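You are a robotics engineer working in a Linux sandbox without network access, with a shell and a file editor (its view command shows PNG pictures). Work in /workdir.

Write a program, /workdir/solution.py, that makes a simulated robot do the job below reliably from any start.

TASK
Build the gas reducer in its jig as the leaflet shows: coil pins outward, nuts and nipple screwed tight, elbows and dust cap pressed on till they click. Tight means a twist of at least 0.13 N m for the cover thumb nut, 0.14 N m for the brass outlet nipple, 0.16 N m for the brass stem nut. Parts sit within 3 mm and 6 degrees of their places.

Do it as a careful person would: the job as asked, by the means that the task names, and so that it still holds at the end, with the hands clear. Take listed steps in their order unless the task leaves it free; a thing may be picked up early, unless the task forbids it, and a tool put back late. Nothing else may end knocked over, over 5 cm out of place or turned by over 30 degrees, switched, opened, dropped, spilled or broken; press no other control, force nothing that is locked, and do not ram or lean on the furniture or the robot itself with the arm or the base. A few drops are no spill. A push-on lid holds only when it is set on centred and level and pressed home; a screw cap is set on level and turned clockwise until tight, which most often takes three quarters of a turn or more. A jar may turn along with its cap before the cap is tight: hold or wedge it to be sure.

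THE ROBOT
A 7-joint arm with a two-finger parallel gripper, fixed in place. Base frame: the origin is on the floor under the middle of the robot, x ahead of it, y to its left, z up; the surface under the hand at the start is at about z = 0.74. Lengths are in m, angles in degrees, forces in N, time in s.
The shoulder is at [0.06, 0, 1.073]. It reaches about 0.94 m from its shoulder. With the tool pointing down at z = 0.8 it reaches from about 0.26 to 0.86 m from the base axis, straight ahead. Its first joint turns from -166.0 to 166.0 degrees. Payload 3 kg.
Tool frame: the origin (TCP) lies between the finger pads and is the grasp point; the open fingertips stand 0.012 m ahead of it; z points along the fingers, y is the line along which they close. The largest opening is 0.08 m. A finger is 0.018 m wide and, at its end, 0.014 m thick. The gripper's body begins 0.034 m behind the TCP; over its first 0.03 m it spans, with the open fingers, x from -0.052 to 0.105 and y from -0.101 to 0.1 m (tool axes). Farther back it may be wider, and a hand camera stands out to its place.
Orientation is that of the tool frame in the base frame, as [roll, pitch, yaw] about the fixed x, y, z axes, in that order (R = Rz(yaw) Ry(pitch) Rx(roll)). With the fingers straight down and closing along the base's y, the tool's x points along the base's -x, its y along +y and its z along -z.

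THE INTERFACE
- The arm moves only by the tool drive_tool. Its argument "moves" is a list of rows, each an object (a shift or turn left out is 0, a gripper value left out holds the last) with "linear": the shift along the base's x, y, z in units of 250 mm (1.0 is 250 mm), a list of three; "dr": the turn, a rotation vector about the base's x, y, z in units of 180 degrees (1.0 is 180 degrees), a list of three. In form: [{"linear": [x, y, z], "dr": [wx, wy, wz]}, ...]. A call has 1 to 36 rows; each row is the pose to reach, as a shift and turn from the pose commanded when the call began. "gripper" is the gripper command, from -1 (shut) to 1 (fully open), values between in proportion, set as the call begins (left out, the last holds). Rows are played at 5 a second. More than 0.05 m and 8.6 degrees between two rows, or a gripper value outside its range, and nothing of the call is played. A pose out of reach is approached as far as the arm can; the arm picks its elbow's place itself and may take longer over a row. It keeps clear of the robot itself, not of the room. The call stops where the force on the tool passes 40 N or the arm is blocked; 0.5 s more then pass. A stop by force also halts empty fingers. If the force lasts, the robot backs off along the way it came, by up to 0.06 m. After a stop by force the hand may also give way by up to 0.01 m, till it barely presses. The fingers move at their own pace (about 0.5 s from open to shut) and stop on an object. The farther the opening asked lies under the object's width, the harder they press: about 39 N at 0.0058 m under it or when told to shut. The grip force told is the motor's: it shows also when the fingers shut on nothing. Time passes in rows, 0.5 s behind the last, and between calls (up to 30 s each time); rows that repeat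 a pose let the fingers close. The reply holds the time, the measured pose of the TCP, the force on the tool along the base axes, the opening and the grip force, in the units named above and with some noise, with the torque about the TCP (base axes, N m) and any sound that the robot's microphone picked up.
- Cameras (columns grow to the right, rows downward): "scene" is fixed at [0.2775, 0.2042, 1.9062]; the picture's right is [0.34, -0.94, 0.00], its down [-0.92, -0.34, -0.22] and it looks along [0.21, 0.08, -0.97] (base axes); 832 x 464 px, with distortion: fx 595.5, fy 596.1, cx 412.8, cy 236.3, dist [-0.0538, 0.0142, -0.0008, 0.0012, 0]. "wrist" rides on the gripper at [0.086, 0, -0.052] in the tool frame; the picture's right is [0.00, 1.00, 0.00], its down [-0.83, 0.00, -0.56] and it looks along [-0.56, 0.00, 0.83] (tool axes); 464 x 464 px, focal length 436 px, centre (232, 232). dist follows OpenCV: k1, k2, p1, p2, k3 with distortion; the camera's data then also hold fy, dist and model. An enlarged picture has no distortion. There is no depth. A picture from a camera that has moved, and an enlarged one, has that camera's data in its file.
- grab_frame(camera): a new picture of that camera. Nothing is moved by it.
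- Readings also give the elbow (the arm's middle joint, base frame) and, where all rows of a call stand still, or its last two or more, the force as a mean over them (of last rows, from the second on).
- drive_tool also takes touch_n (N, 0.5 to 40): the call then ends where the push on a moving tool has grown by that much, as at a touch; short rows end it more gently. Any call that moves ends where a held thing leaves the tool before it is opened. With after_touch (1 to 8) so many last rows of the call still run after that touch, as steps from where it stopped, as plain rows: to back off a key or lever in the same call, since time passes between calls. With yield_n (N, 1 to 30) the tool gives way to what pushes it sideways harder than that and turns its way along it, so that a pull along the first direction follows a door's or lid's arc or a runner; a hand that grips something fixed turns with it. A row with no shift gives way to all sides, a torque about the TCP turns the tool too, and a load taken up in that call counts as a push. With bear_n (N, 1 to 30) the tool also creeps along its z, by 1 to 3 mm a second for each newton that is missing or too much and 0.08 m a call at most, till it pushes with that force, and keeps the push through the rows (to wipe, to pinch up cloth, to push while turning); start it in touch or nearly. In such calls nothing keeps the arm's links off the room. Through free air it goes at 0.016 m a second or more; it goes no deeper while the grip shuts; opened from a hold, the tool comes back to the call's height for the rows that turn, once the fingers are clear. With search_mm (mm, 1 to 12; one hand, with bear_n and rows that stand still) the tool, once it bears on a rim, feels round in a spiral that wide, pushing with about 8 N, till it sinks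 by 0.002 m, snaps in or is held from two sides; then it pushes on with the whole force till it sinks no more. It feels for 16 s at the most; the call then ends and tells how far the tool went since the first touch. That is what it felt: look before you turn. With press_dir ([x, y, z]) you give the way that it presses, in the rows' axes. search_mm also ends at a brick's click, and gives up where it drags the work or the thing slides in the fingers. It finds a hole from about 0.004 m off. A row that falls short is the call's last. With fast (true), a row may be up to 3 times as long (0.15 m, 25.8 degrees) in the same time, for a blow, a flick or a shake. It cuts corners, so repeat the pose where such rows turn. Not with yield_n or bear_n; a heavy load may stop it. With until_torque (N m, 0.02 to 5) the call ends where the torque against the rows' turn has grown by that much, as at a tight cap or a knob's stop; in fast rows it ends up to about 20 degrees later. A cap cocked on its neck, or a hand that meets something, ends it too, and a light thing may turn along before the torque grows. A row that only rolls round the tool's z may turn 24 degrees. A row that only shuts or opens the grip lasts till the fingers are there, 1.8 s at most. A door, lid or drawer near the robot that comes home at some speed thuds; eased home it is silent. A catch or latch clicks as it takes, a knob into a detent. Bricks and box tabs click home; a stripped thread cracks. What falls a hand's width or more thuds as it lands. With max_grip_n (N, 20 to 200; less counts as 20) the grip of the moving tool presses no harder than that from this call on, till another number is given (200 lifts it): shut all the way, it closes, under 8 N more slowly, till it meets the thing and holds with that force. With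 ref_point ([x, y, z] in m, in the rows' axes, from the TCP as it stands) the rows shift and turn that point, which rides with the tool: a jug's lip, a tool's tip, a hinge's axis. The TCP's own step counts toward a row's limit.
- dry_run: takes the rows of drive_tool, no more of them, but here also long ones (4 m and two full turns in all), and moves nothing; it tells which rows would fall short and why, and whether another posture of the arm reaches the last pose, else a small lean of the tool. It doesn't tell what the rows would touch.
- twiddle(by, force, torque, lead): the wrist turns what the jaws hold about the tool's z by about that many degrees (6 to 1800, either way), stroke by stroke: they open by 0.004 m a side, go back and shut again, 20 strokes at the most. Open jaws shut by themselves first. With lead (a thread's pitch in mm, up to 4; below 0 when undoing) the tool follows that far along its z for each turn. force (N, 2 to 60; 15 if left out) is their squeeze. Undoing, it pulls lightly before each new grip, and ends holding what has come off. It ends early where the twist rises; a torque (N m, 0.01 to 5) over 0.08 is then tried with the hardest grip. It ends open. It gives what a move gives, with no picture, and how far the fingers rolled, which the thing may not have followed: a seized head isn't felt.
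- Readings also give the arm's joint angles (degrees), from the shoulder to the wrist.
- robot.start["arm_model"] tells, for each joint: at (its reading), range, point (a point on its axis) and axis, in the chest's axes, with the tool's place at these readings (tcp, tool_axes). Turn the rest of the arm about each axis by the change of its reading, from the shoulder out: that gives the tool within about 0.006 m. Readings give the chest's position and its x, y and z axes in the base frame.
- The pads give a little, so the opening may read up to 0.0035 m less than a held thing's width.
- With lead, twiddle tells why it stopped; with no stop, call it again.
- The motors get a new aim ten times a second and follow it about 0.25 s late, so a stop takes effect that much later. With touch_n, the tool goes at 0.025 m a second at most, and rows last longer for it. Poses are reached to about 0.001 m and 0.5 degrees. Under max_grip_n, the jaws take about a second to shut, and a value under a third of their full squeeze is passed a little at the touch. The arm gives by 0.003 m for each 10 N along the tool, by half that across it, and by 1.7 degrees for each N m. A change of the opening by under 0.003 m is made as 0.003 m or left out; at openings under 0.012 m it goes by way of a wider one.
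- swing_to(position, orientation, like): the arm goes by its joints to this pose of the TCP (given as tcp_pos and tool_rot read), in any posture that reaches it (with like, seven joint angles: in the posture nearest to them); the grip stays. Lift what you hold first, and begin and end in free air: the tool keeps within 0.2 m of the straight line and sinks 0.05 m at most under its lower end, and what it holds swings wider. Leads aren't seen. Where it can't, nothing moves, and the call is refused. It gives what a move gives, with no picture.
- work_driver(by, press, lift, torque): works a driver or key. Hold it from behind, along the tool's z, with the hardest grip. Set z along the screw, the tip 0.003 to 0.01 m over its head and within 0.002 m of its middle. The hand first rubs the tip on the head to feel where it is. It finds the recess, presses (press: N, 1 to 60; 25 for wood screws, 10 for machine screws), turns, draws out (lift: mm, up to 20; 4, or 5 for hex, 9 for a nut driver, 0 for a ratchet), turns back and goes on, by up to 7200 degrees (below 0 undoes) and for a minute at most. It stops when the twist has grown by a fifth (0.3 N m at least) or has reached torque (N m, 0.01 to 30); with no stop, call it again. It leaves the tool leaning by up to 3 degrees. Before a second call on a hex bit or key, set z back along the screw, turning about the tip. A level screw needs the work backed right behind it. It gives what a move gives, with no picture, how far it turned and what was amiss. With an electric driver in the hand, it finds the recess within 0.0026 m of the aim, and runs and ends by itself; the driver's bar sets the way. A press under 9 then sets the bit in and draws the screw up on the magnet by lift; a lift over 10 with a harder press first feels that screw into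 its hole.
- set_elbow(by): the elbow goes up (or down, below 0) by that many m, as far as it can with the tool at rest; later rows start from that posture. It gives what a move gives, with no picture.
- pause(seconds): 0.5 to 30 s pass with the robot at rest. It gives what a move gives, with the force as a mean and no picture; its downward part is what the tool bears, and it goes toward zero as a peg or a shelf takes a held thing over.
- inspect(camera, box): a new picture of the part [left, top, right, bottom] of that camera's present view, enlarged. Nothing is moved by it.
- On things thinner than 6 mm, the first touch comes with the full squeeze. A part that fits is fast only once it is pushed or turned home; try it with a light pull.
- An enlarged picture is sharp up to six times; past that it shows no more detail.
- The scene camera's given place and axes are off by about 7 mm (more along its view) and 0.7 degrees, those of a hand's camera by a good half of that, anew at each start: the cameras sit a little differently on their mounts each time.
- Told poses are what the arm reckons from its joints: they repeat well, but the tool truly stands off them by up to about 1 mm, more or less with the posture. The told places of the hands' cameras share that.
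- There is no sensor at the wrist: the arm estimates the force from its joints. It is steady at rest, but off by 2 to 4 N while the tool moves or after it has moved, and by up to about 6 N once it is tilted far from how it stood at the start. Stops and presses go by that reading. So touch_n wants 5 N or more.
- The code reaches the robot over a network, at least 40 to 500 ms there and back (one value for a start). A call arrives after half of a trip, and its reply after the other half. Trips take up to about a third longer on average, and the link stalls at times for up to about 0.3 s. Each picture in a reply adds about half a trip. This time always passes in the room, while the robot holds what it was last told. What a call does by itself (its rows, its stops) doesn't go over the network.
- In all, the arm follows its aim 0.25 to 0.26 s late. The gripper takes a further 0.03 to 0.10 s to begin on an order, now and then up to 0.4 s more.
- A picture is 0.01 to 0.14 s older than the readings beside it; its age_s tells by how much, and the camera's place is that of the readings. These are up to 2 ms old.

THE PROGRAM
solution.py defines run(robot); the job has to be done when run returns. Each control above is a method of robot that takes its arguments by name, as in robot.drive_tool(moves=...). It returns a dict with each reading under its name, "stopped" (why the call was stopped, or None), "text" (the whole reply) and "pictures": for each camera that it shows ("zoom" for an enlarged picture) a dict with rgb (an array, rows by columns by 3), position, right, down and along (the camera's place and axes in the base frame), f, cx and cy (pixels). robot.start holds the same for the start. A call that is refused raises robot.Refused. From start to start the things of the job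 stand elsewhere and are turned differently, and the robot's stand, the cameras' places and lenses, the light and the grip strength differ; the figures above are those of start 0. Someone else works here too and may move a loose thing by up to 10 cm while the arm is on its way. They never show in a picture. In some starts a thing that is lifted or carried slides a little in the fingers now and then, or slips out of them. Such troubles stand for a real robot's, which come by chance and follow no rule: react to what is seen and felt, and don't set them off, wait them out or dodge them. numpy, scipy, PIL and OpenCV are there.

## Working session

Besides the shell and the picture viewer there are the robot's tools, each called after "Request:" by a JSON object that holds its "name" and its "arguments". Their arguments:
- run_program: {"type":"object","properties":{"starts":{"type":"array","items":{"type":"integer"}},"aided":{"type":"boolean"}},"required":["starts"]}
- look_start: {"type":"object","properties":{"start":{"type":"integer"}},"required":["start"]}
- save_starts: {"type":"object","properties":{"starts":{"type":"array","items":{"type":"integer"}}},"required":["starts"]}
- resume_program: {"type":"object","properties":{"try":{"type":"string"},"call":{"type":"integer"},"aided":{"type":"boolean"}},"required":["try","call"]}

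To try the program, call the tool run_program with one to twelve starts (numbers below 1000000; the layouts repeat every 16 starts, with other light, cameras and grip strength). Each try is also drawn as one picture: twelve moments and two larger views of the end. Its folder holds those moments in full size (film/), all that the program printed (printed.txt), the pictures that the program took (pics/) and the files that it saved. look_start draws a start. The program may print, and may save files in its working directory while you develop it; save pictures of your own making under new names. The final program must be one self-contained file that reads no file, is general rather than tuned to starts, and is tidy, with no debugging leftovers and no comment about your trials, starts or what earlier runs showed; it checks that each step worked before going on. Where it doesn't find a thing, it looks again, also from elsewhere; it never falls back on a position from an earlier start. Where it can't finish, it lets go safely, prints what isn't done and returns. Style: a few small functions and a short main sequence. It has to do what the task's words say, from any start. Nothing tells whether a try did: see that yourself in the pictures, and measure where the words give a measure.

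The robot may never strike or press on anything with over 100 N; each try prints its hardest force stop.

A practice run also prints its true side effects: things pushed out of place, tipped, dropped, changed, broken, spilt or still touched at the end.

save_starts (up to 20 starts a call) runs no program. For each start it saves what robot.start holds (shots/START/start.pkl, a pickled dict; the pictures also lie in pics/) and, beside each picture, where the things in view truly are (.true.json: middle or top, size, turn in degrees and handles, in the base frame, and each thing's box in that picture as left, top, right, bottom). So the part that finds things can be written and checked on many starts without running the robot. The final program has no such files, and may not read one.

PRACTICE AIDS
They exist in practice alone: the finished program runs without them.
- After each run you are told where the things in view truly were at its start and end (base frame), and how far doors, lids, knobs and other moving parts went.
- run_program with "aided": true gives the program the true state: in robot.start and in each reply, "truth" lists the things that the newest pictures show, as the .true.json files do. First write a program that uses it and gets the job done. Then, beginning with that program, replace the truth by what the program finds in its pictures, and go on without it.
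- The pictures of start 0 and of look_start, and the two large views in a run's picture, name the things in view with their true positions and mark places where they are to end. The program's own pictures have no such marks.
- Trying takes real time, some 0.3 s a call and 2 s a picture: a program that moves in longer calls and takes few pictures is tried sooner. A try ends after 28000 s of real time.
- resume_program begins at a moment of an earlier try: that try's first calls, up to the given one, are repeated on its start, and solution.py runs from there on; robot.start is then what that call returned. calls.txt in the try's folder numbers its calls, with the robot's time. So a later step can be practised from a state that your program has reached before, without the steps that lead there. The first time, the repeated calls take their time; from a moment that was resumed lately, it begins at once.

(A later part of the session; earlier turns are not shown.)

Request:
{"name": "run_program", "arguments": {"starts": [2,4,6,8,9,10,11,12,13,14,15]}}

```text
start 2: the program ran to its end; ended at 222 s after 107 calls; force stops 0; side effects: none; picture: runs/018_start2/film.png
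truly, at the start (base frame, m): brass valve seat middle [0.359, 0.154, 0.749], turned -170.0 degrees; narrow lever spring middle [0.437, 0.114, 0.749], turned -119.0 degrees; rocker lever middle [0.545, 0.031, 0.746], turned -58.0 degrees; lugged cover gasket middle [0.197, 0.54, 0.753], turned -55.0 degrees; main diaphragm middle [0.314, 0.674, 0.748], turned -45.0 degrees; wide cover spring middle [0.644, 0.038, 0.75], turned -3.0 degrees; domed cover middle [0.129, 0.746, 0.754], turned -147.0 degrees; copper outlet washer middle [0.532, 0.245, 0.77], turned -36.0 degrees; gauze inlet strainer middle [0.669, 0.074, 0.755], turned 63.0 degrees; blue reducer coil middle [0.274, 0.289, 0.76], turned 82.0 degrees; steel coil washer middle [0.574, 0.214, 0.77], turned -36.0 degrees; cover thumb nut middle [0.601, 0.096, 0.748], turned -137.0 degrees; cover thumb nut middle [0.622, -0.01, 0.748], turned 82.0 degrees; cover thumb nut middle [0.729, 0.133, 0.748], turned 38.0 degrees; cover thumb nut middle [0.424, 0.188, 0.748], turned -40.0 degrees; water elbow middle [0.809, 0.209, 0.75], turned 36.0 degrees
truly, at the end (base frame, m): lugged cover gasket middle [0.197, 0.54, 0.753], turned -55.0 degrees; main diaphragm middle [0.314, 0.674, 0.748], turned -45.0 degrees; wide cover spring middle [0.644, 0.038, 0.75], turned -3.0 degrees; domed cover middle [0.129, 0.746, 0.754], turned -147.0 degrees; gauze inlet strainer middle [0.669, 0.074, 0.755], turned 63.0 degrees; blue reducer coil middle [0.274, 0.289, 0.76], turned 82.0 degrees; cover thumb nut middle [0.601, 0.096, 0.748], turned -137.0 degrees; cover thumb nut middle [0.622, -0.01, 0.748], turned 82.0 degrees; cover thumb nut middle [0.729, 0.133, 0.748], turned 38.0 degrees; cover thumb nut middle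 [0.425, 0.5, 0.815], turned -87.0 degrees; water elbow middle [0.809, 0.209, 0.75], turned 36.0 degrees; water elbow middle [0.751, 0.246, 0.75], turned -119.0 degrees; brass outlet nipple middle [0.824, 0.317, 0.749], turned -8.0 degrees; inlet dust cap middle [0.664, 0.363, 0.752], turned 148.0 degrees; bare reducer casting middle [0.403, 0.413, 0.79], turned -45.0 degrees; leaflet middle [0.648, 0.589, 0.873], turned -46.0 degrees

start 4: the program ran to its end; ended at 137 s after 64 calls; force stops 0; side effects: none; picture: runs/018_start4/film.png
truly, at the start (base frame, m): brass valve seat middle [0.605, 0.474, 0.747], turned -42.0 degrees; narrow lever spring middle [0.828, 0.071, 0.749], turned -78.0 degrees; rocker lever middle [0.786, -0.071, 0.746], turned 32.0 degrees; lugged cover gasket middle [0.226, 0.47, 0.753], turned -39.0 degrees; main diaphragm middle [0.389, 0.634, 0.748], turned -18.0 degrees; wide cover spring middle [0.887, 0.234, 0.75], turned -123.0 degrees; domed cover middle [0.205, 0.751, 0.754], turned 108.0 degrees; copper outlet washer middle [0.666, 0.242, 0.77], turned -45.0 degrees; gauze inlet strainer middle [0.687, 0.136, 0.755], turned 124.0 degrees; blue reducer coil middle [0.738, 0.367, 0.76], turned -46.0 degrees; steel coil washer middle [0.704, 0.204, 0.77], turned -45.0 degrees; cover thumb nut middle [0.729, -0.134, 0.748], turned 37.0 degrees; cover thumb nut middle [0.74, 0.062, 0.748], turned -133.0 degrees; cover thumb nut middle [0.537, 0.169, 0.748], turned 14.0 degrees; cover thumb nut middle [0.723, -0.046, 0.748], turned -94.0 degrees; water elbow middle [0.678, 0.008, 0.75], turned 100.0 degrees
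truly, at the end (base frame, m): brass valve seat middle [0.605, 0.474, 0.747], turned -42.0 degrees; narrow lever spring middle [0.828, 0.071, 0.749], turned -78.0 degrees; rocker lever middle [0.786, -0.071, 0.746], turned 32.0 degrees; lugged cover gasket middle [0.226, 0.47, 0.753], turned -39.0 degrees; main diaphragm middle [0.389, 0.634, 0.748], turned -18.0 degrees; wide cover spring middle [0.887, 0.234, 0.75], turned -123.0 degrees; domed cover middle [0.205, 0.751, 0.754], turned 108.0 degrees; copper outlet washer middle [0.666, 0.242, 0.77], turned -45.0 degrees; gauze inlet strainer middle [0.687, 0.136, 0.755], turned 124.0 degrees; blue reducer coil middle [0.738, 0.367, 0.76], turned -46.0 degrees; steel coil washer middle [0.704, 0.204, 0.77], turned -45.0 degrees; cover thumb nut middle [0.729, -0.134, 0.748], turned 37.0 degrees; cover thumb nut middle [0.74, 0.062, 0.748], turned -133.0 degrees; cover thumb nut middle [0.537, 0.169, 0.748], turned 14.0 degrees; cover thumb nut middle [0.723, -0.046, 0.748], turned -94.0 degrees; water elbow middle [0.678, 0.008, 0.75], turned 100.0 degrees
^^^^^^^^^^^^^^^^^^
  File "solution.py", line 1496, in flat_test
    pick(bench,thing,way); start_over(bench,thing)
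    ~~~~^^^^^^^^^^^^^^^^^
  File "solution.py", line 1192, in pick
    hover(bench, way.tool, part)
                 ^^^^^^^^
AttributeError: 'NoneType' object has no attribute 'tool'

start 6: the program ran to its end; ended at 300 s after 138 calls; force stops 2, the hardest at 40 N; side effects: none; picture: runs/018_start6/film.png
truly, at the start (base frame, m): brass valve seat middle [0.723, 0.033, 0.749], turned 48.0 degrees; narrow lever spring middle [0.305, 0.374, 0.749], turned 159.0 degrees; rocker lever middle [0.427, 0.185, 0.746], turned -38.0 degrees; lugged cover gasket middle [0.197, 0.53, 0.753], turned -25.0 degrees; main diaphragm middle [0.382, 0.633, 0.748], turned -62.0 degrees; wide cover spring middle [0.343, 0.335, 0.75], turned 35.0 degrees; domed cover middle [0.233, 0.777, 0.754], turned 44.0 degrees; copper outlet washer middle [0.631, 0.277, 0.77], turned -45.0 degrees; gauze inlet strainer middle [0.774, 0.054, 0.755], turned -10.0 degrees; blue reducer coil middle [0.649, 0.464, 0.76], turned -152.0 degrees; steel coil washer middle [0.668, 0.24, 0.77], turned -45.0 degrees; cover thumb nut middle [0.322, 0.296, 0.748], turned 100.0 degrees; cover thumb nut middle [0.505, 0.198, 0.748], turned 3.0 degrees; cover thumb nut middle [0.541, 0.221, 0.748], turned -165.0 degrees; cover thumb nut middle [0.4, 0.261, 0.748], turned 126.0 degrees; water elbow middle [0.581, 0.141, 0.75], turned 91.0 degrees
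truly, at the end (base frame, m): brass valve seat middle [0.723, 0.033, 0.749], turned 48.0 degrees; narrow lever spring middle [0.305, 0.374, 0.749], turned 159.0 degrees; rocker lever middle [0.427, 0.185, 0.746], turned -38.0 degrees; lugged cover gasket middle [0.495, 0.424, 0.797], turned -45.0 degrees; main diaphragm middle [0.382, 0.633, 0.748], turned -62.0 degrees; wide cover spring middle [0.343, 0.335, 0.75], turned 35.0 degrees; domed cover middle [0.233, 0.777, 0.754], turned 44.0 degrees; copper outlet washer middle [0.631, 0.277, 0.77], turned -45.0 degrees; gauze inlet strainer middle [0.774, 0.054, 0.755], turned -10.0 degrees; blue reducer coil middle [0.649, 0.464, 0.76], turned -152.0 degrees; steel coil washer middle [0.668, 0.24, 0.77], turned -45.0 degrees; cover thumb nut middle [0.322, 0.296, 0.748], turned 100.0 degrees; cover thumb nut middle [0.505, 0.198, 0.748], turned 3.0 degrees; cover thumb nut middle [0.541, 0.221, 0.748], turned -165.0 degrees; cover thumb nut middle [0.4, 0.261, 0.748], turned 126.0 degrees; water elbow middle [0.581, 0.141, 0.75], turned 91.0 degrees

start 8: the program ran to its end; ended at 168 s after 77 calls; force stops 0; side effects: none; picture: runs/018_start8/film.png
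truly, at the start (base frame, m): brass valve seat middle [0.749, 0.295, 0.749], turned -33.0 degrees; narrow lever spring middle [0.666, 0.387, 0.749], turned 121.0 degrees; rocker lever middle [0.697, -0.179, 0.746], turned 138.0 degrees; lugged cover gasket middle [0.265, 0.398, 0.753], turned -36.0 degrees; main diaphragm middle [0.408, 0.526, 0.748], turned 130.0 degrees; wide cover spring middle [0.593, 0.055, 0.75], turned 159.0 degrees; domed cover middle [0.19, 0.64, 0.754], turned -6.0 degrees; copper outlet washer middle [0.666, 0.171, 0.77], turned -45.0 degrees; gauze inlet strainer middle [0.535, 0.02, 0.755], turned -10.0 degrees; blue reducer coil middle [0.309, 0.265, 0.76], turned 80.0 degrees; steel coil washer middle [0.704, 0.134, 0.77], turned -45.0 degrees; cover thumb nut middle [0.512, 0.106, 0.748], turned 36.0 degrees; cover thumb nut middle [0.805, 0.285, 0.748], turned -174.0 degrees; cover thumb nut middle [0.79, 0.234, 0.748], turned -19.0 degrees; cover thumb nut middle [0.898, 0.049, 0.748], turned -51.0 degrees; water elbow middle [0.452, 0.136, 0.75], turned 42.0 degrees
truly, at the end (base frame, m): brass valve seat middle [0.749, 0.295, 0.749], turned -33.0 degrees; narrow lever spring middle [0.666, 0.387, 0.749], turned 121.0 degrees; rocker lever middle [0.697, -0.179, 0.746], turned 138.0 degrees; lugged cover gasket middle [0.265, 0.398, 0.753], turned -36.0 degrees; main diaphragm middle [0.408, 0.526, 0.748], turned 130.0 degrees; wide cover spring middle [0.593, 0.055, 0.75], turned 159.0 degrees; domed cover middle [0.19, 0.64, 0.754], turned -6.0 degrees; copper outlet washer middle [0.666, 0.171, 0.77], turned -45.0 degrees; gauze inlet strainer middle [0.535, 0.02, 0.755], turned -10.0 degrees; blue reducer coil middle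 [0.309, 0.265, 0.76], turned 80.0 degrees; steel coil washer middle [0.704, 0.134, 0.77], turned -45.0 degrees; cover thumb nut middle [0.512, 0.106, 0.748], turned 36.0 degrees; cover thumb nut middle [0.805, 0.285, 0.748], turned -174.0 degrees; cover thumb nut middle [0.79, 0.234, 0.748], turned -19.0 degrees; cover thumb nut middle [0.898, 0.049, 0.748], turned -51.0 degrees; water elbow middle [0.452, 0.136, 0.75], turned 42.0 degrees

start 9: the program ran to its end; ended at 175 s after 76 calls; force stops 0; side effects: none; picture: runs/018_start9/film.png
truly, at the start (base frame, m): brass valve seat middle [0.557, 0.447, 0.749], turned -145.0 degrees; narrow lever spring middle [0.63, 0.075, 0.749], turned -31.0 degrees; rocker lever middle [0.799, 0.151, 0.746], turned -15.0 degrees; lugged cover gasket middle [0.162, 0.5, 0.753], turned -45.0 degrees; main diaphragm middle [0.294, 0.609, 0.748], turned -57.0 degrees; wide cover spring middle [0.735, 0.022, 0.75], turned -95.0 degrees; domed cover middle [0.068, 0.639, 0.754], turned 135.0 degrees; copper outlet washer middle [0.605, 0.306, 0.77], turned -46.0 degrees; gauze inlet strainer middle [0.493, 0.195, 0.755], turned -125.0 degrees; blue reducer coil middle [0.307, 0.25, 0.76], turned 113.0 degrees; steel coil washer middle [0.642, 0.268, 0.77], turned -46.0 degrees; cover thumb nut middle [0.611, -0.062, 0.748], turned -66.0 degrees; cover thumb nut middle [0.48, 0.243, 0.748], turned -21.0 degrees; cover thumb nut middle [0.504, -0.005, 0.748], turned -124.0 degrees; cover thumb nut middle [0.546, 0.072, 0.748], turned -161.0 degrees; water elbow middle [0.503, 0.304, 0.751], turned 17.0 degrees
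truly, at the end (base frame, m): brass valve seat middle [0.557, 0.447, 0.749], turned -145.0 degrees; narrow lever spring middle [0.63, 0.075, 0.749], turned -31.0 degrees; rocker lever middle [0.799, 0.151, 0.746], turned -15.0 degrees; lugged cover gasket middle [0.162, 0.5, 0.753], turned -45.0 degrees; main diaphragm middle [0.294, 0.609, 0.748], turned -57.0 degrees; wide cover spring middle [0.735, 0.022, 0.75], turned -95.0 degrees; domed cover middle [0.068, 0.639, 0.754], turned 135.0 degrees; copper outlet washer middle [0.605, 0.306, 0.77], turned -46.0 degrees; gauze inlet strainer middle [0.493, 0.195, 0.755], turned -125.0 degrees; blue reducer coil middle [0.307, 0.25, 0.76], turned 113.0 degrees; steel coil washer middle [0.642, 0.268, 0.77], turned -46.0 degrees; cover thumb nut middle [0.611, -0.062, 0.748], turned -66.0 degrees; cover thumb nut middle [0.48, 0.243, 0.748], turned -21.0 degrees; cover thumb nut middle [0.504, -0.005, 0.748], turned -124.0 degrees; cover thumb nut middle [0.546, 0.072, 0.748], turned -161.0 degrees; water elbow middle [0.503, 0.304, 0.751], turned 17.0 degrees

start 10: the program ran to its end; ended at 169 s after 67 calls; force stops 0; side effects: none; picture: runs/018_start10/film.png
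truly, at the start (base frame, m): brass valve seat middle [0.747, 0.151, 0.749], turned 24.0 degrees; narrow lever spring middle [0.716, 0.359, 0.749], turned 119.0 degrees; rocker lever middle [0.492, 0.3, 0.746], turned 140.0 degrees; lugged cover gasket middle [0.158, 0.568, 0.753], turned -39.0 degrees; main diaphragm middle [0.276, 0.725, 0.748], turned -48.0 degrees; wide cover spring middle [0.335, 0.346, 0.75], turned 41.0 degrees; domed cover middle [0.152, 0.823, 0.754], turned 47.0 degrees; copper outlet washer middle [0.558, 0.321, 0.77], turned -42.0 degrees; gauze inlet strainer middle [0.56, 0.199, 0.755], turned -41.0 degrees; blue reducer coil middle [0.277, 0.326, 0.76], turned -156.0 degrees; steel coil washer middle [0.598, 0.285, 0.77], turned -42.0 degrees; cover thumb nut middle [0.539, 0.105, 0.748], turned 20.0 degrees; cover thumb nut middle [0.571, 0.496, 0.748], turned -86.0 degrees; cover thumb nut middle [0.618, 0.446, 0.748], turned 120.0 degrees; cover thumb nut middle [0.507, 0.205, 0.748], turned 17.0 degrees; water elbow middle [0.797, 0.249, 0.75], turned 146.0 degrees
truly, at the end (base frame, m): brass valve seat middle [0.747, 0.151, 0.749], turned 24.0 degrees; narrow lever spring middle [0.716, 0.359, 0.749], turned 119.0 degrees; rocker lever middle [0.492, 0.3, 0.746], turned 140.0 degrees; lugged cover gasket middle [0.158, 0.568, 0.753], turned -39.0 degrees; main diaphragm middle [0.276, 0.725, 0.748], turned -48.0 degrees; wide cover spring middle [0.335, 0.346, 0.75], turned 41.0 degrees; domed cover middle [0.152, 0.823, 0.754], turned 47.0 degrees; copper outlet washer middle [0.558, 0.321, 0.77], turned -42.0 degrees; gauze inlet strainer middle [0.56, 0.199, 0.755], turned -41.0 degrees; blue reducer coil middle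 [0.277, 0.326, 0.76], turned -156.0 degrees; steel coil washer middle [0.598, 0.285, 0.77], turned -42.0 degrees; cover thumb nut middle [0.539, 0.105, 0.748], turned 20.0 degrees; cover thumb nut middle [0.571, 0.496, 0.748], turned -86.0 degrees; cover thumb nut middle [0.618, 0.446, 0.748], turned 120.0 degrees; cover thumb nut middle [0.507, 0.205, 0.748], turned 17.0 degrees; water elbow middle [0.797, 0.249, 0.75], turned 146.0 degrees

start 11: the program ran to its end; ended at 156 s after 76 calls; force stops 0; side effects: none; picture: runs/018_start11/film.png
truly, at the start (base frame, m): brass valve seat middle [0.491, 0.229, 0.749], turned 5.0 degrees; narrow lever spring middle [0.85, 0.177, 0.749], turned -31.0 degrees; rocker lever middle [0.579, 0.015, 0.746], turned -26.0 degrees; lugged cover gasket middle [0.179, 0.439, 0.753], turned -44.0 degrees; main diaphragm middle [0.244, 0.684, 0.748], turned 152.0 degrees; wide cover spring middle [0.525, 0.252, 0.75], turned 140.0 degrees; domed cover middle [0.05, 0.549, 0.754], turned 148.0 degrees; copper outlet washer middle [0.56, 0.206, 0.77], turned -45.0 degrees; gauze inlet strainer middle [0.342, 0.155, 0.755], turned 162.0 degrees; blue reducer coil middle [0.274, 0.214, 0.76], turned -71.0 degrees; steel coil washer middle [0.598, 0.169, 0.77], turned -45.0 degrees; cover thumb nut middle [0.492, 0.041, 0.748], turned -2.0 degrees; cover thumb nut middle [0.813, 0.112, 0.748], turned 136.0 degrees; cover thumb nut middle [0.72, 0.052, 0.748], turned -149.0 degrees; cover thumb nut middle [0.373, 0.181, 0.748], turned -65.0 degrees; water elbow middle [0.762, 0.218, 0.75], turned 38.0 degrees
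truly, at the end (base frame, m): brass valve seat middle [0.491, 0.229, 0.749], turned 5.0 degrees; narrow lever spring middle [0.85, 0.177, 0.749], turned -31.0 degrees; rocker lever middle [0.579, 0.015, 0.746], turned -26.0 degrees; lugged cover gasket middle [0.179, 0.439, 0.753], turned -44.0 degrees; main diaphragm middle [0.244, 0.684, 0.748], turned 152.0 degrees; wide cover spring middle [0.525, 0.252, 0.75], turned 140.0 degrees; domed cover middle [0.05, 0.549, 0.754], turned 148.0 degrees; copper outlet washer middle [0.56, 0.206, 0.77], turned -45.0 degrees; gauze inlet strainer middle [0.342, 0.155, 0.755], turned 162.0 degrees; blue reducer coil middle [0.274, 0.214, 0.76], turned -71.0 degrees; steel coil washer middle [0.598, 0.169, 0.77], turned -45.0 degrees; cover thumb nut middle [0.492, 0.041, 0.748], turned -2.0 degrees; cover thumb nut middle [0.813, 0.112, 0.748], turned 136.0 degrees; cover thumb nut middle [0.72, 0.052, 0.748], turned -149.0 degrees; cover thumb nut middle [0.373, 0.181, 0.748], turned -65.0 degrees; water elbow middle [0.762, 0.218, 0.75], turned 38.0 degrees

start 12: the program ran to its end; ended at 193 s after 80 calls; force stops 0; side effects: none; picture: runs/018_start12/film.png
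truly, at the start (base frame, m): brass valve seat middle [0.677, 0.047, 0.749], turned -173.0 degrees; narrow lever spring middle [0.433, 0.122, 0.749], turned -107.0 degrees; rocker lever middle [0.322, 0.227, 0.746], turned 79.0 degrees; lugged cover gasket middle [0.207, 0.451, 0.753], turned -57.0 degrees; main diaphragm middle [0.372, 0.555, 0.748], turned -62.0 degrees; wide cover spring middle [0.494, 0.14, 0.75], turned -151.0 degrees; domed cover middle [0.075, 0.618, 0.754], turned -51.0 degrees; copper outlet washer middle [0.637, 0.22, 0.77], turned -42.0 degrees; gauze inlet strainer middle [0.817, 0.298, 0.755], turned -143.0 degrees; blue reducer coil middle [0.281, 0.301, 0.76], turned 3.0 degrees; steel coil washer middle [0.676, 0.184, 0.77], turned -42.0 degrees; cover thumb nut middle [0.562, 0.447, 0.748], turned -58.0 degrees; cover thumb nut middle [0.873, 0.241, 0.748], turned -84.0 degrees; cover thumb nut middle [0.482, 0.091, 0.748], turned 41.0 degrees; cover thumb nut middle [0.833, 0.093, 0.748], turned 136.0 degrees; water elbow middle [0.6, 0.004, 0.75], turned -169.0 degrees
truly, at the end (base frame, m): brass valve seat middle [0.677, 0.047, 0.749], turned -173.0 degrees; narrow lever spring middle [0.433, 0.122, 0.749], turned -107.0 degrees; rocker lever middle [0.322, 0.227, 0.746], turned 79.0 degrees; lugged cover gasket middle [0.207, 0.451, 0.753], turned -57.0 degrees; main diaphragm middle [0.372, 0.555, 0.748], turned -62.0 degrees; wide cover spring middle [0.494, 0.14, 0.75], turned -151.0 degrees; domed cover middle [0.075, 0.618, 0.754], turned -51.0 degrees; copper outlet washer middle [0.637, 0.22, 0.77], turned -42.0 degrees; gauze inlet strainer middle [0.817, 0.298, 0.755], turned -143.0 degrees; blue reducer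 coil middle [0.281, 0.301, 0.76], turned 3.0 degrees; steel coil washer middle [0.676, 0.184, 0.77], turned -42.0 degrees; cover thumb nut middle [0.562, 0.447, 0.748], turned -58.0 degrees; cover thumb nut middle [0.873, 0.241, 0.748], turned -84.0 degrees; cover thumb nut middle [0.482, 0.091, 0.748], turned 41.0 degrees; cover thumb nut middle [0.833, 0.093, 0.748], turned 136.0 degrees; water elbow middle [0.6, 0.004, 0.75], turned -169.0 degrees

start 13: the program ran to its end; ended at 149 s after 64 calls; force stops 0; side effects: none; picture: runs/018_start13/film.png
truly, at the start (base frame, m): brass valve seat middle [0.61, 0.446, 0.749], turned -134.0 degrees; narrow lever spring middle [0.666, -0.013, 0.749], turned -82.0 degrees; rocker lever middle [0.307, 0.316, 0.746], turned -41.0 degrees; lugged cover gasket middle [0.226, 0.503, 0.753], turned -49.0 degrees; main diaphragm middle [0.371, 0.622, 0.748], turned -58.0 degrees; wide cover spring middle [0.619, 0.0, 0.75], turned 8.0 degrees; domed cover middle [0.162, 0.696, 0.754], turned 25.0 degrees; copper outlet washer middle [0.631, 0.277, 0.77], turned -45.0 degrees; gauze inlet strainer middle [0.654, 0.177, 0.755], turned 92.0 degrees; blue reducer coil middle [0.421, 0.231, 0.76], turned 109.0 degrees; steel coil washer middle [0.668, 0.24, 0.77], turned -45.0 degrees; cover thumb nut middle [0.678, 0.143, 0.748], turned 22.0 degrees; cover thumb nut middle [0.59, 0.321, 0.748], turned -152.0 degrees; cover thumb nut middle [0.566, 0.265, 0.748], turned 143.0 degrees; cover thumb nut middle [0.739, 0.002, 0.748], turned -124.0 degrees; water elbow middle [0.603, 0.071, 0.75], turned -89.0 degrees
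truly, at the end (base frame, m): brass valve seat middle [0.61, 0.446, 0.749], turned -134.0 degrees; narrow lever spring middle [0.666, -0.013, 0.749], turned -82.0 degrees; rocker lever middle [0.307, 0.316, 0.746], turned -41.0 degrees; lugged cover gasket middle [0.226, 0.503, 0.753], turned -49.0 degrees; main diaphragm middle [0.371, 0.622, 0.748], turned -58.0 degrees; wide cover spring middle [0.619, 0.0, 0.75], turned 8.0 degrees; domed cover middle [0.162, 0.696, 0.754], turned 25.0 degrees; copper outlet washer middle [0.631, 0.277, 0.77], turned -45.0 degrees; gauze inlet strainer middle [0.654, 0.177, 0.755], turned 92.0 degrees; blue reducer coil middle [0.421, 0.231, 0.76], turned 109.0 degrees; steel coil washer middle [0.668, 0.24, 0.77], turned -45.0 degrees; cover thumb nut middle [0.678, 0.143, 0.748], turned 22.0 degrees; cover thumb nut middle [0.59, 0.321, 0.748], turned -152.0 degrees; cover thumb nut middle [0.566, 0.265, 0.748], turned 143.0 degrees; cover thumb nut middle [0.739, 0.002, 0.748], turned -124.0 degrees; water elbow middle [0.603, 0.071, 0.75], turned -89.0 degrees

start 14: the program ran to its end; ended at 153 s after 77 calls; force stops 0; side effects: none; picture: runs/018_start14/film.png
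truly, at the start (base frame, m): brass valve seat middle [0.689, -0.18, 0.749], turned -129.0 degrees; narrow lever spring middle [0.646, 0.025, 0.749], turned -84.0 degrees; rocker lever middle [0.56, 0.076, 0.746], turned -42.0 degrees; lugged cover gasket middle [0.221, 0.331, 0.753], turned -37.0 degrees; main diaphragm middle [0.348, 0.489, 0.748], turned -31.0 degrees; wide cover spring middle [0.455, 0.019, 0.75], turned 169.0 degrees; domed cover middle [0.145, 0.676, 0.754], turned 144.0 degrees; copper outlet washer middle [0.631, 0.136, 0.77], turned -45.0 degrees; gauze inlet strainer middle [0.745, -0.135, 0.755], turned 153.0 degrees; blue reducer coil middle [0.603, -0.008, 0.76], turned -152.0 degrees; steel coil washer middle [0.668, 0.098, 0.77], turned -45.0 degrees; cover thumb nut middle [0.425, 0.108, 0.748], turned 140.0 degrees; cover thumb nut middle [0.49, 0.055, 0.748], turned 67.0 degrees; cover thumb nut middle [0.883, 0.164, 0.748], turned 144.0 degrees; cover thumb nut middle [0.646, -0.11, 0.748], turned 124.0 degrees; water elbow middle [0.818, -0.084, 0.75], turned 166.0 degrees
truly, at the end (base frame, m): brass valve seat middle [0.689, -0.18, 0.749], turned -129.0 degrees; narrow lever spring middle [0.646, 0.025, 0.749], turned -84.0 degrees; rocker lever middle [0.56, 0.076, 0.746], turned -42.0 degrees; lugged cover gasket middle [0.221, 0.331, 0.753], turned -37.0 degrees; main diaphragm middle [0.348, 0.489, 0.748], turned -31.0 degrees; wide cover spring middle [0.455, 0.019, 0.75], turned 169.0 degrees; domed cover middle [0.145, 0.676, 0.754], turned 144.0 degrees; copper outlet washer middle [0.631, 0.136, 0.77], turned -45.0 degrees; gauze inlet strainer middle [0.745, -0.135, 0.755], turned 153.0 degrees; blue reducer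 coil middle [0.603, -0.008, 0.76], turned -152.0 degrees; steel coil washer middle [0.668, 0.098, 0.77], turned -45.0 degrees; cover thumb nut middle [0.425, 0.108, 0.748], turned 140.0 degrees; cover thumb nut middle [0.49, 0.055, 0.748], turned 67.0 degrees; cover thumb nut middle [0.883, 0.164, 0.748], turned 144.0 degrees; cover thumb nut middle [0.646, -0.11, 0.748], turned 124.0 degrees; water elbow middle [0.818, -0.084, 0.75], turned 166.0 degrees

start 15: the program ran to its end; ended at 167 s after 78 calls; force stops 0; side effects: none; picture: runs/018_start15/film.png
truly, at the start (base frame, m): brass valve seat middle [0.585, 0.118, 0.749], turned -114.0 degrees; narrow lever spring middle [0.579, 0.052, 0.749], turned 52.0 degrees; rocker lever middle [0.491, 0.182, 0.746], turned -38.0 degrees; lugged cover gasket middle [0.084, 0.464, 0.753], turned -43.0 degrees; main diaphragm middle [0.265, 0.615, 0.748], turned -44.0 degrees; wide cover spring middle [0.579, 0.383, 0.75], turned -160.0 degrees; domed cover middle [0.089, 0.709, 0.754], turned 68.0 degrees; copper outlet washer middle [0.525, 0.242, 0.77], turned -45.0 degrees; gauze inlet strainer middle [0.615, 0.336, 0.755], turned -109.0 degrees; blue reducer coil middle [0.293, 0.237, 0.76], turned -128.0 degrees; steel coil washer middle [0.562, 0.205, 0.77], turned -45.0 degrees; cover thumb nut middle [0.162, 0.299, 0.748], turned 7.0 degrees; cover thumb nut middle [0.521, -0.001, 0.748], turned 87.0 degrees; cover thumb nut middle [0.438, 0.136, 0.748], turned 122.0 degrees; cover thumb nut middle [0.768, 0.101, 0.748], turned -145.0 degrees; water elbow middle [0.709, -0.058, 0.75], turned -90.0 degrees
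truly, at the end (base frame, m): lugged cover gasket middle [0.084, 0.464, 0.753], turned -43.0 degrees; domed cover middle [0.089, 0.709, 0.754], turned 68.0 degrees; gauze inlet strainer middle [0.615, 0.336, 0.755], turned -109.0 degrees; blue reducer coil middle [0.293, 0.237, 0.76], turned -128.0 degrees; cover thumb nut middle [0.162, 0.299, 0.748], turned 7.0 degrees; cover thumb nut middle [0.521, -0.001, 0.748], turned 87.0 degrees; cover thumb nut middle [0.768, 0.101, 0.748], turned -145.0 degrees; water elbow middle [0.709, -0.058, 0.75], turned -90.0 degrees; water elbow middle [0.396, 0.169, 0.75], turned -54.0 degrees; brass outlet nipple middle [0.367, 0.098, 0.749], turned -74.0 degrees; inlet dust cap middle [0.587, -0.043, 0.752], turned -119.0 degrees; brass stem nut middle [0.692, 0.327, 0.748], turned 120.0 degrees
```

```bash
cd /workdir; for n in 2 4 6 8 9 10 11 12 13 14 15; do echo "$n $(grep -h '^survey\|^END\|^jig\|^calib' runs/018_start$n/log.txt | tr '\n' ' ' | cut -c1-330)"; done; for n in 2 4 6; do awk '/^mode/{p=1} p' runs/018_start$n/log.txt | cut -c1-250 | grep -v "^  File\|^    [a-z~^]" | head -50; done
```

```text
2 calib [-2.48 -3.12 -0.3   0.01  0.06 -0.27  3.39 -2.9  -0.56 -0.06 -0.09  0.27] 0.43099986814549374 survey 145.4 missing [] extra [] weak [('dust cap', 0.32), ('wide spring', 0.33)] jig [423.78 424.66 739.7 ] -45.3361652412099 END real 471 cpu 69 robot 221.7 
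4 calib [-2.6  -1.87 -1.59 -0.05 -0.13 -0.21  0.78 -3.74 -0.95 -0.21  0.18  0.28] 0.4444917010231134 survey 136.4 missing [] extra [] weak [('narrow spring', 0.28)] jig [530.95 387.89 738.26] -45.026530046680136 END real 367 cpu 67 robot 136.4 
6 calib [-0.53 -0.62 -1.31  0.   -0.   -0.67 -0.02  2.11 -3.27  0.41 -0.05  0.53] 0.5209852837837794 survey 151.4 missing ['gasket'] extra [] weak [] jig [495.1  424.83 738.48] -45.066475916746185 END real 543 cpu 93 robot 299.1 
8 calib [ 5.95  0.42 -1.66 -0.13 -0.12  0.12 -3.36  0.78  1.27  0.06 -0.37 -0.25] 0.4080611808488749 survey 167.2 missing [] extra [] weak [('narrow spring', 0.29)] jig [530.74 316.79 738.27] -45.1107572625389 END real 386 cpu 66 robot 167.2 
9 calib [ 0.48 -4.97 -0.89  0.02 -0.01 -0.02 -0.73 -5.52  6.79  0.21  0.08  0.07] 0.444643834933748 survey 174.1 missing ['gasket'] extra [] weak [] jig [423.96 424.53 739.16] -44.7777008330031 END real 388 cpu 65 robot 174.1 
10 calib [-6.82  2.19 -1.67 -0.1  -0.01  0.01  5.61  1.85  5.14 -0.03 -0.   -0.03] 0.4751800607647262 survey 168.5 missing [] extra [] weak [] jig [423.21 495.92 738.55] -44.85890648645924 END real 392 cpu 71 robot 168.5 
11 calib [-1.73 -1.39 -0.61  0.02 -0.11 -0.45  2.67  0.65 -0.62  0.43 -0.24  0.32] 0.4669531108653373 survey 156.1 missing ['cover'] extra [] weak [('narrow spring', 0.34)] jig [425.52 353.77 739.38] -45.30269170861877 END real 392 cpu 66 robot 156.1 
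12 calib [-1.55  0.28 -0.82 -0.   -0.06 -0.21  2.34 -0.58 -1.87 -0.2  -0.14  0.23] 0.44317242600522094 survey 192.6 missing [] extra [] weak [] jig [495.21 352.93 739.06] -45.2834724847066 END real 438 cpu 80 robot 192.6 
13 calib [-0.25 -1.99 -0.46  0.   -0.04 -0.39  0.52 -2.23  5.53  0.36 -0.02  0.51] 0.48901963399322024 survey 148.5 missing [] extra [] weak [] jig [495.57 424.09 739.69] -45.052364635542666 END real 395 cpu 74 robot 148.5 
14 calib [ 0.27  1.65 -1.33 -0.12 -0.    0.41 -1.16  0.34 -5.99 -0.12  0.02 -0.28] 0.4701172633176884 survey 153.1 missing [] extra [] weak [('wide spring', 0.32)] jig [494.84 281.9  738.61] -45.083132444305086 END real 389 cpu 66 robot 153.1 
15 calib [ 1.11  3.28 -0.85 -0.07  0.05 -0.02  1.81  1.78 -0.89  0.03 -0.49  0.03] 0.4510326345023164 survey 166.5 missing ['thumb nut'] extra [] weak [] jig [387.8  389.33 738.98] -45.173643360395495 END real 390 cpu 67 robot 166.5 
mode 2
== plan thumb nut True t 145.4 # 77 at [424. 188. 748.] tilt 0 tool [36. -0. -0.] -> [424. 500. 807.] [30.  0.  0.] w 20 e 0.0 cpu 0.2
   m21 look d [0.6 0.5 0. ] match 0.59
    #82 drive {'touch_n': 8} t 154.6 [425.1 187.8 762. ] F [1.0, -0.3, -0.2] gap 26.9 0.0 j [ 24  21   2 151  -4   8  -6] 
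    #83 drive {'gripper': -1.0} t 155.8 [425.1 187.7 762. ] F [1.4, -0.3, -1.1] gap 18.4 39.1 j [ 24  21   2 151  -4   8  -6] 
   m22 hand d [-0.2 -0.6 -0.4] [-0.  -0.1 -0. ] drift [0.  0.2 0.1] matches [0.42 0.55 0.57 0.52]
    #87 drive {'touch_n': 8} t 162.8 [424.  499.9 831.3] F [0.3, 0.1, 1.4] gap 18.2 39.2 j [ 44  32  10 112  -9  37  30] stopped in row 4: TOUCH
  lowered True off [-0.2  0.2  2.6] z 69.7
    #88 drive {'until_torque': 0.1, 'gripper': -1.0} t 164.4 [424.9 499.5 831.2] F [0.2, 0.7, 0.6] gap 17.9 38.9 j [ 48  32   6 112  -5  36  49] stopped in row 6: the torque grew by the amount asked; the commanded pose is now the measured one
fwd 3 [47.6, 31.9, 6.4, 112.0, -5.4, 36.2, 48.6] [424.9 499.5 831.2] 164.4
back 10 [9.1, 45.0, 47.9, 109.4, -46.0, 46.7, -161.8] [423.6 499.7 831.2] 167.6
    #90 drive {'until_torque': 0.1, 'gripper': -1.0} t 169.2 [424.4 499.2 831. ] F [0.4, -0.7, 2.0] gap 18.6 39.0 j [  10   44   47  109  -45   47 -156] stopped in row 5: the torque grew by the amount asked; the commanded pose is now the measured one
fwd 11 [9.9, 44.5, 47.0, 109.2, -44.7, 46.6, -156.1] [424.4 499.2 831. ] 169.2
back 1 [7.3, 46.9, 50.3, 108.7, -48.4, 48.6, -178.0] [424.2 500.  831. ] 170.6
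    #92 drive {'until_torque': 0.1, 'gripper': -1.0} t 172.3 [424.9 499.5 830.9] F [0.1, 1.6, 1.0] gap 18.6 39.0 j [   8   46   49  109  -47   48 -168] stopped in row 5: the torque grew by the amount asked; the commanded pose is now the measured one
fwd 12 [8.5, 45.7, 48.7, 108.9, -46.7, 47.6, -167.8] [424.9 499.5 830.9] 172.3
back 1 [6.1, 48.1, 51.9, 108.5, -50.3, 49.6, -189.6] [424.5 500.3 831.4] 173.6
    #94 drive {'until_torque': 0.1, 'gripper': -1.0} t 178.2 [423.5 500.2 830.4] F [-0.8, -2.0, 1.7] gap 18.9 38.9 j [ 51  32   3 112  -3  36  64] 
fwd 12 [51.0, 31.8, 3.1, 111.9, -3.2, 36.3, 64.5] [423.5 500.2 830.4] 178.2
back 11 [8.4, 45.8, 48.9, 109.1, -47.4, 47.4, -167.8] [424.2 499.5 830.4] 181.3
own: real 25.578123092651367 robot 18.5
    #96 twidd {'by': 450, 'force': 15, 'torque': 0.2, 'lead': 1.0} t 201.2 [424.5 500.2 829.2] F [1.2, 0.6, 2.2] gap 29.1 0.1 j [ 52  32   2 112  -2  36  75] fingers rolled: 450.0 | strokes: 3
twiddle: real 28.559305429458618 robot 19.899999999999977
   m23 d [ 0.01  0.45 -0.  ] [ 0.   -0.   -0.16] match 0.39
   m24 check d [ 1.8  0.1 -3.9] [-0.4  0.2 -0.2] drift [-0.1  0.1 -0.1] matches [0.42 0.5  0.55 0.59]
   m25 check d [ 0.3  0.2 -4.4] [-0.4  0.2  0. ] drift [-0.5  0.4 -0.5] matches [0.37 0.11 0.54 0.54]
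   m26 check d [ 0.1 -0.  -4.3] [ 0.  -0.5 -0. ] drift [0.2 0.3 0.2] matches [0.33 0.26 0.56 0.51]
False
END real 471 cpu 69 robot 221.7
mode 4
== plan copper washer False t 136.4 # 64 at [617. 394. 768.] tilt 0 NO WAY
Traceback (most recent call last):
AttributeError: 'NoneType' object has no attribute 'tool'
END real 367 cpu 67 robot 136.4
mode 6
 rec m20 [197. 529.] 86 ('gasket', 0.78, 'tilt', 0) 3.4
== plan gasket True t 155.0 # 67 at [198. 530. 751.] tilt 0 tool [65.  0. -0.] -> [495. 425. 800.] [45. -0. -0.] w 11.2 e 0.1 cpu 0.2
   m21 look d [-0.5  0.4 -0. ] match 0.74
    #71 drive {'touch_n': 8} t 166.4 [254.  504.5 758.1] F [1.0, -0.5, 1.0] gap 17.6 0.1 j [ 68  32   1 127  -2  21   5] 
    #72 drive {'gripper': -1.0} t 167.8 [253.9 504.5 758.1] F [1.0, -0.5, 1.0] gap 10.4 43.1 j [ 68  32   1 127  -2  21   5] 
    #74 drive {'touch_n': 8} t 172.4 [148.5 618.4 752.3] F [1.1, -0.1, 1.7] gap 10.4 42.8 j [ 81  42   1 108  -1  30  23] stopped in row 6: the force on the tool passed its limit at 40 N (the readings are from after the stop); the commanded pose is n
 rec m22 [ 94. 646.] 83 ('gasket', 0.72, 'tilt', 0) 1.4
== plan gasket True t 177.9 # 80 at [ 95. 650. 739.] tilt 0 tool [149.  -0.   0.] -> [495. 425. 800.] [135.   0.  -0.] w 11.2 e 1.0 cpu 0.2
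   m23 look d [-0.4  0.  -0. ] match 0.71
    #84 drive {'touch_n': 8} t 188.2 [ 63.3 596.8 752.2] F [2.0, -2.0, 4.9] gap 17.9 0.9 j [ 80  40   9 114 -13  27 -51] 
Trying again, since the fingers met something on the way to the gasket.
 rec m24 [ 94. 646.] 83 ('gasket', 0.72, 'tilt', 0) 1.3
   m25 d [ 0.3  -0.09  0.  ] [ 0.   -0.    0.03] match 0.48
== plan gasket True t 200.9 # 92 at [ 95. 650. 739.] tilt 0 tool [149.  -0.   0.] -> [495. 425. 800.] [135.   0.  -0.] w 11.2 e 1.0 cpu 0.1
   m26 look d [-0.3  0.2  0. ] match 0.72
    #96 drive {'touch_n': 8} t 212.0 [ 63.3 597.1 752.2] F [1.3, -1.4, 4.9] gap 17.4 0.0 j [ 78  40  10 114 -15  28 -50] 
Trying again, since the fingers met something on the way to the gasket.
 rec m27 [ 94. 646.] 83 ('gasket', 0.71, 'tilt', 0) 1.3
   m28 d [-0.04  0.33  0.  ] [ 0.   -0.   -0.03] match 0.49
== plan gasket True t 224.8 # 104 at [ 95. 650. 739.] tilt 0 tool [149.  -0.   0.] -> [495. 425. 800.] [135.   0.  -0.] w 11.2 e 1.0 cpu 0.2
   m29 look d [-0.3  0.4  0. ] match 0.72
    #108 drive {'touch_n': 8} t 236.0 [ 63.  597.1 752.6] F [1.0, 0.1, 1.1] gap 17.9 0.0 j [ 77  40  12 114 -16  28 -48] stopped in row 4: the force on the tool passed its limit at 40 N (the readings are from after the stop); the commanded pose is no
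Trying again, since the fingers met something on the way to the gasket.
 rec m30 [ 94. 646.] 83 ('gasket', 0.73, 'tilt', 0) 1.4
   m31 d [-0.07 -0.15  0.  ] [ 0.   -0.    0.02] match 0.49
Trying again, since the hand cannot get at the gasket.
 rec m32 [ 94. 646.] 83 ('gasket', 0.72, 'tilt', 0) 1.4
   m33 d [-0.06 -0.03  0.  ] [ 0.   -0.   -0.03] match 0.49
== plan gasket True t 263.3 # 123 at [ 95. 650. 739.] tilt 0 tool [149.  -0.   0.] -> [495. 425. 800.] [135.   0.  -0.] w 11.2 e 1.0 cpu 0.2
   m34 look d [-0.   0.3  0. ] match 0.72
    #127 drive {'touch_n': 8} t 274.7 [ 63.4 596.6 752.1] F [0.2, -1.1, 1.5] gap 17.9 0.2 j [ 75  40  13 114 -19  28 -47] stopped in row 4: TOUCH
    #128 drive {'gripper': -1.0} t 276.1 [ 63.4 596.6 752.1] F [0.2, -1.2, 1.4] gap 10.4 42.9 j [ 75  40  13 114 -19  28 -47] 
   m35 hand d [ 0.1 -0.4 -0.2] [0.4 0.4 0.3] drift [-0.3 -0.1 -0.3] matches [0.48 0.49 0.47 0.48]
    #132 drive {'touch_n': 8} t 286.2 [451.3 380.5 813.6] F [0.4, -1.3, 0.5] gap 10.4 42.8 j [ 37  25   6 127  -5  28 -88] 
  lowered True off [ 0.1  0.4 -0.4] z 61.3
   m36 d [ 0.28  0.03 -0.01] [ 0.   -0.   -0.01] match 0.44
   m37 check d [-0.1 -0.   0.8] [-0.1 -0.2 -0. ] drift [-0.5 -0.1 -0.2] matches [0.47 0.66 0.83 0.57]
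END real 543 cpu 93 robot 299.1
```

```bash
cd /workdir; ls; wc -l src/*.py; ls dev; ls runs | tail -40
```

```text
dev
pics
runs
shots
solution.py
src
start0
   80 src/a_geometry.py
  167 src/b_solids.py
  138 src/c_parts.py
  186 src/d_fitting.py
  135 src/e_arm.py
  120 src/f_bench.py
  286 src/g_seeing.py
  276 src/h_work.py
 1388 total
base0.py
build.sh
dbg1.py
exp18.py
fit2.py
fit3.py
fitjig.py
fitjig2.py
fitparts.py
hand.py
hooks.py
jig.pkl
leaf.py
lib.py
meas.py
old_work.py
plan.py
rec.py
sheet.py
sub.py
sw.py
t1.py
t1a.py
t1b.py
t2.py
t3.py
t4.py
tools.py
tri.py
var.py
var2.py
var3.py
008_start0
009_start0
010_start0
011_start0
012_start2
012_start5
012_start6
012_start7
013_start0
014_start0
014_start1
014_start10
014_start11
014_start2
014_start3
014_start4
014_start5
014_start6
014_start7
014_start8
014_start9
015_start5
016_start0
016_start1
016_start3
016_start5
017_start0
017_start1
017_start7
018_start10
018_start11
018_start12
018_start13
018_start14
018_start15
018_start2
018_start4
018_start6
018_start8
018_start9
```

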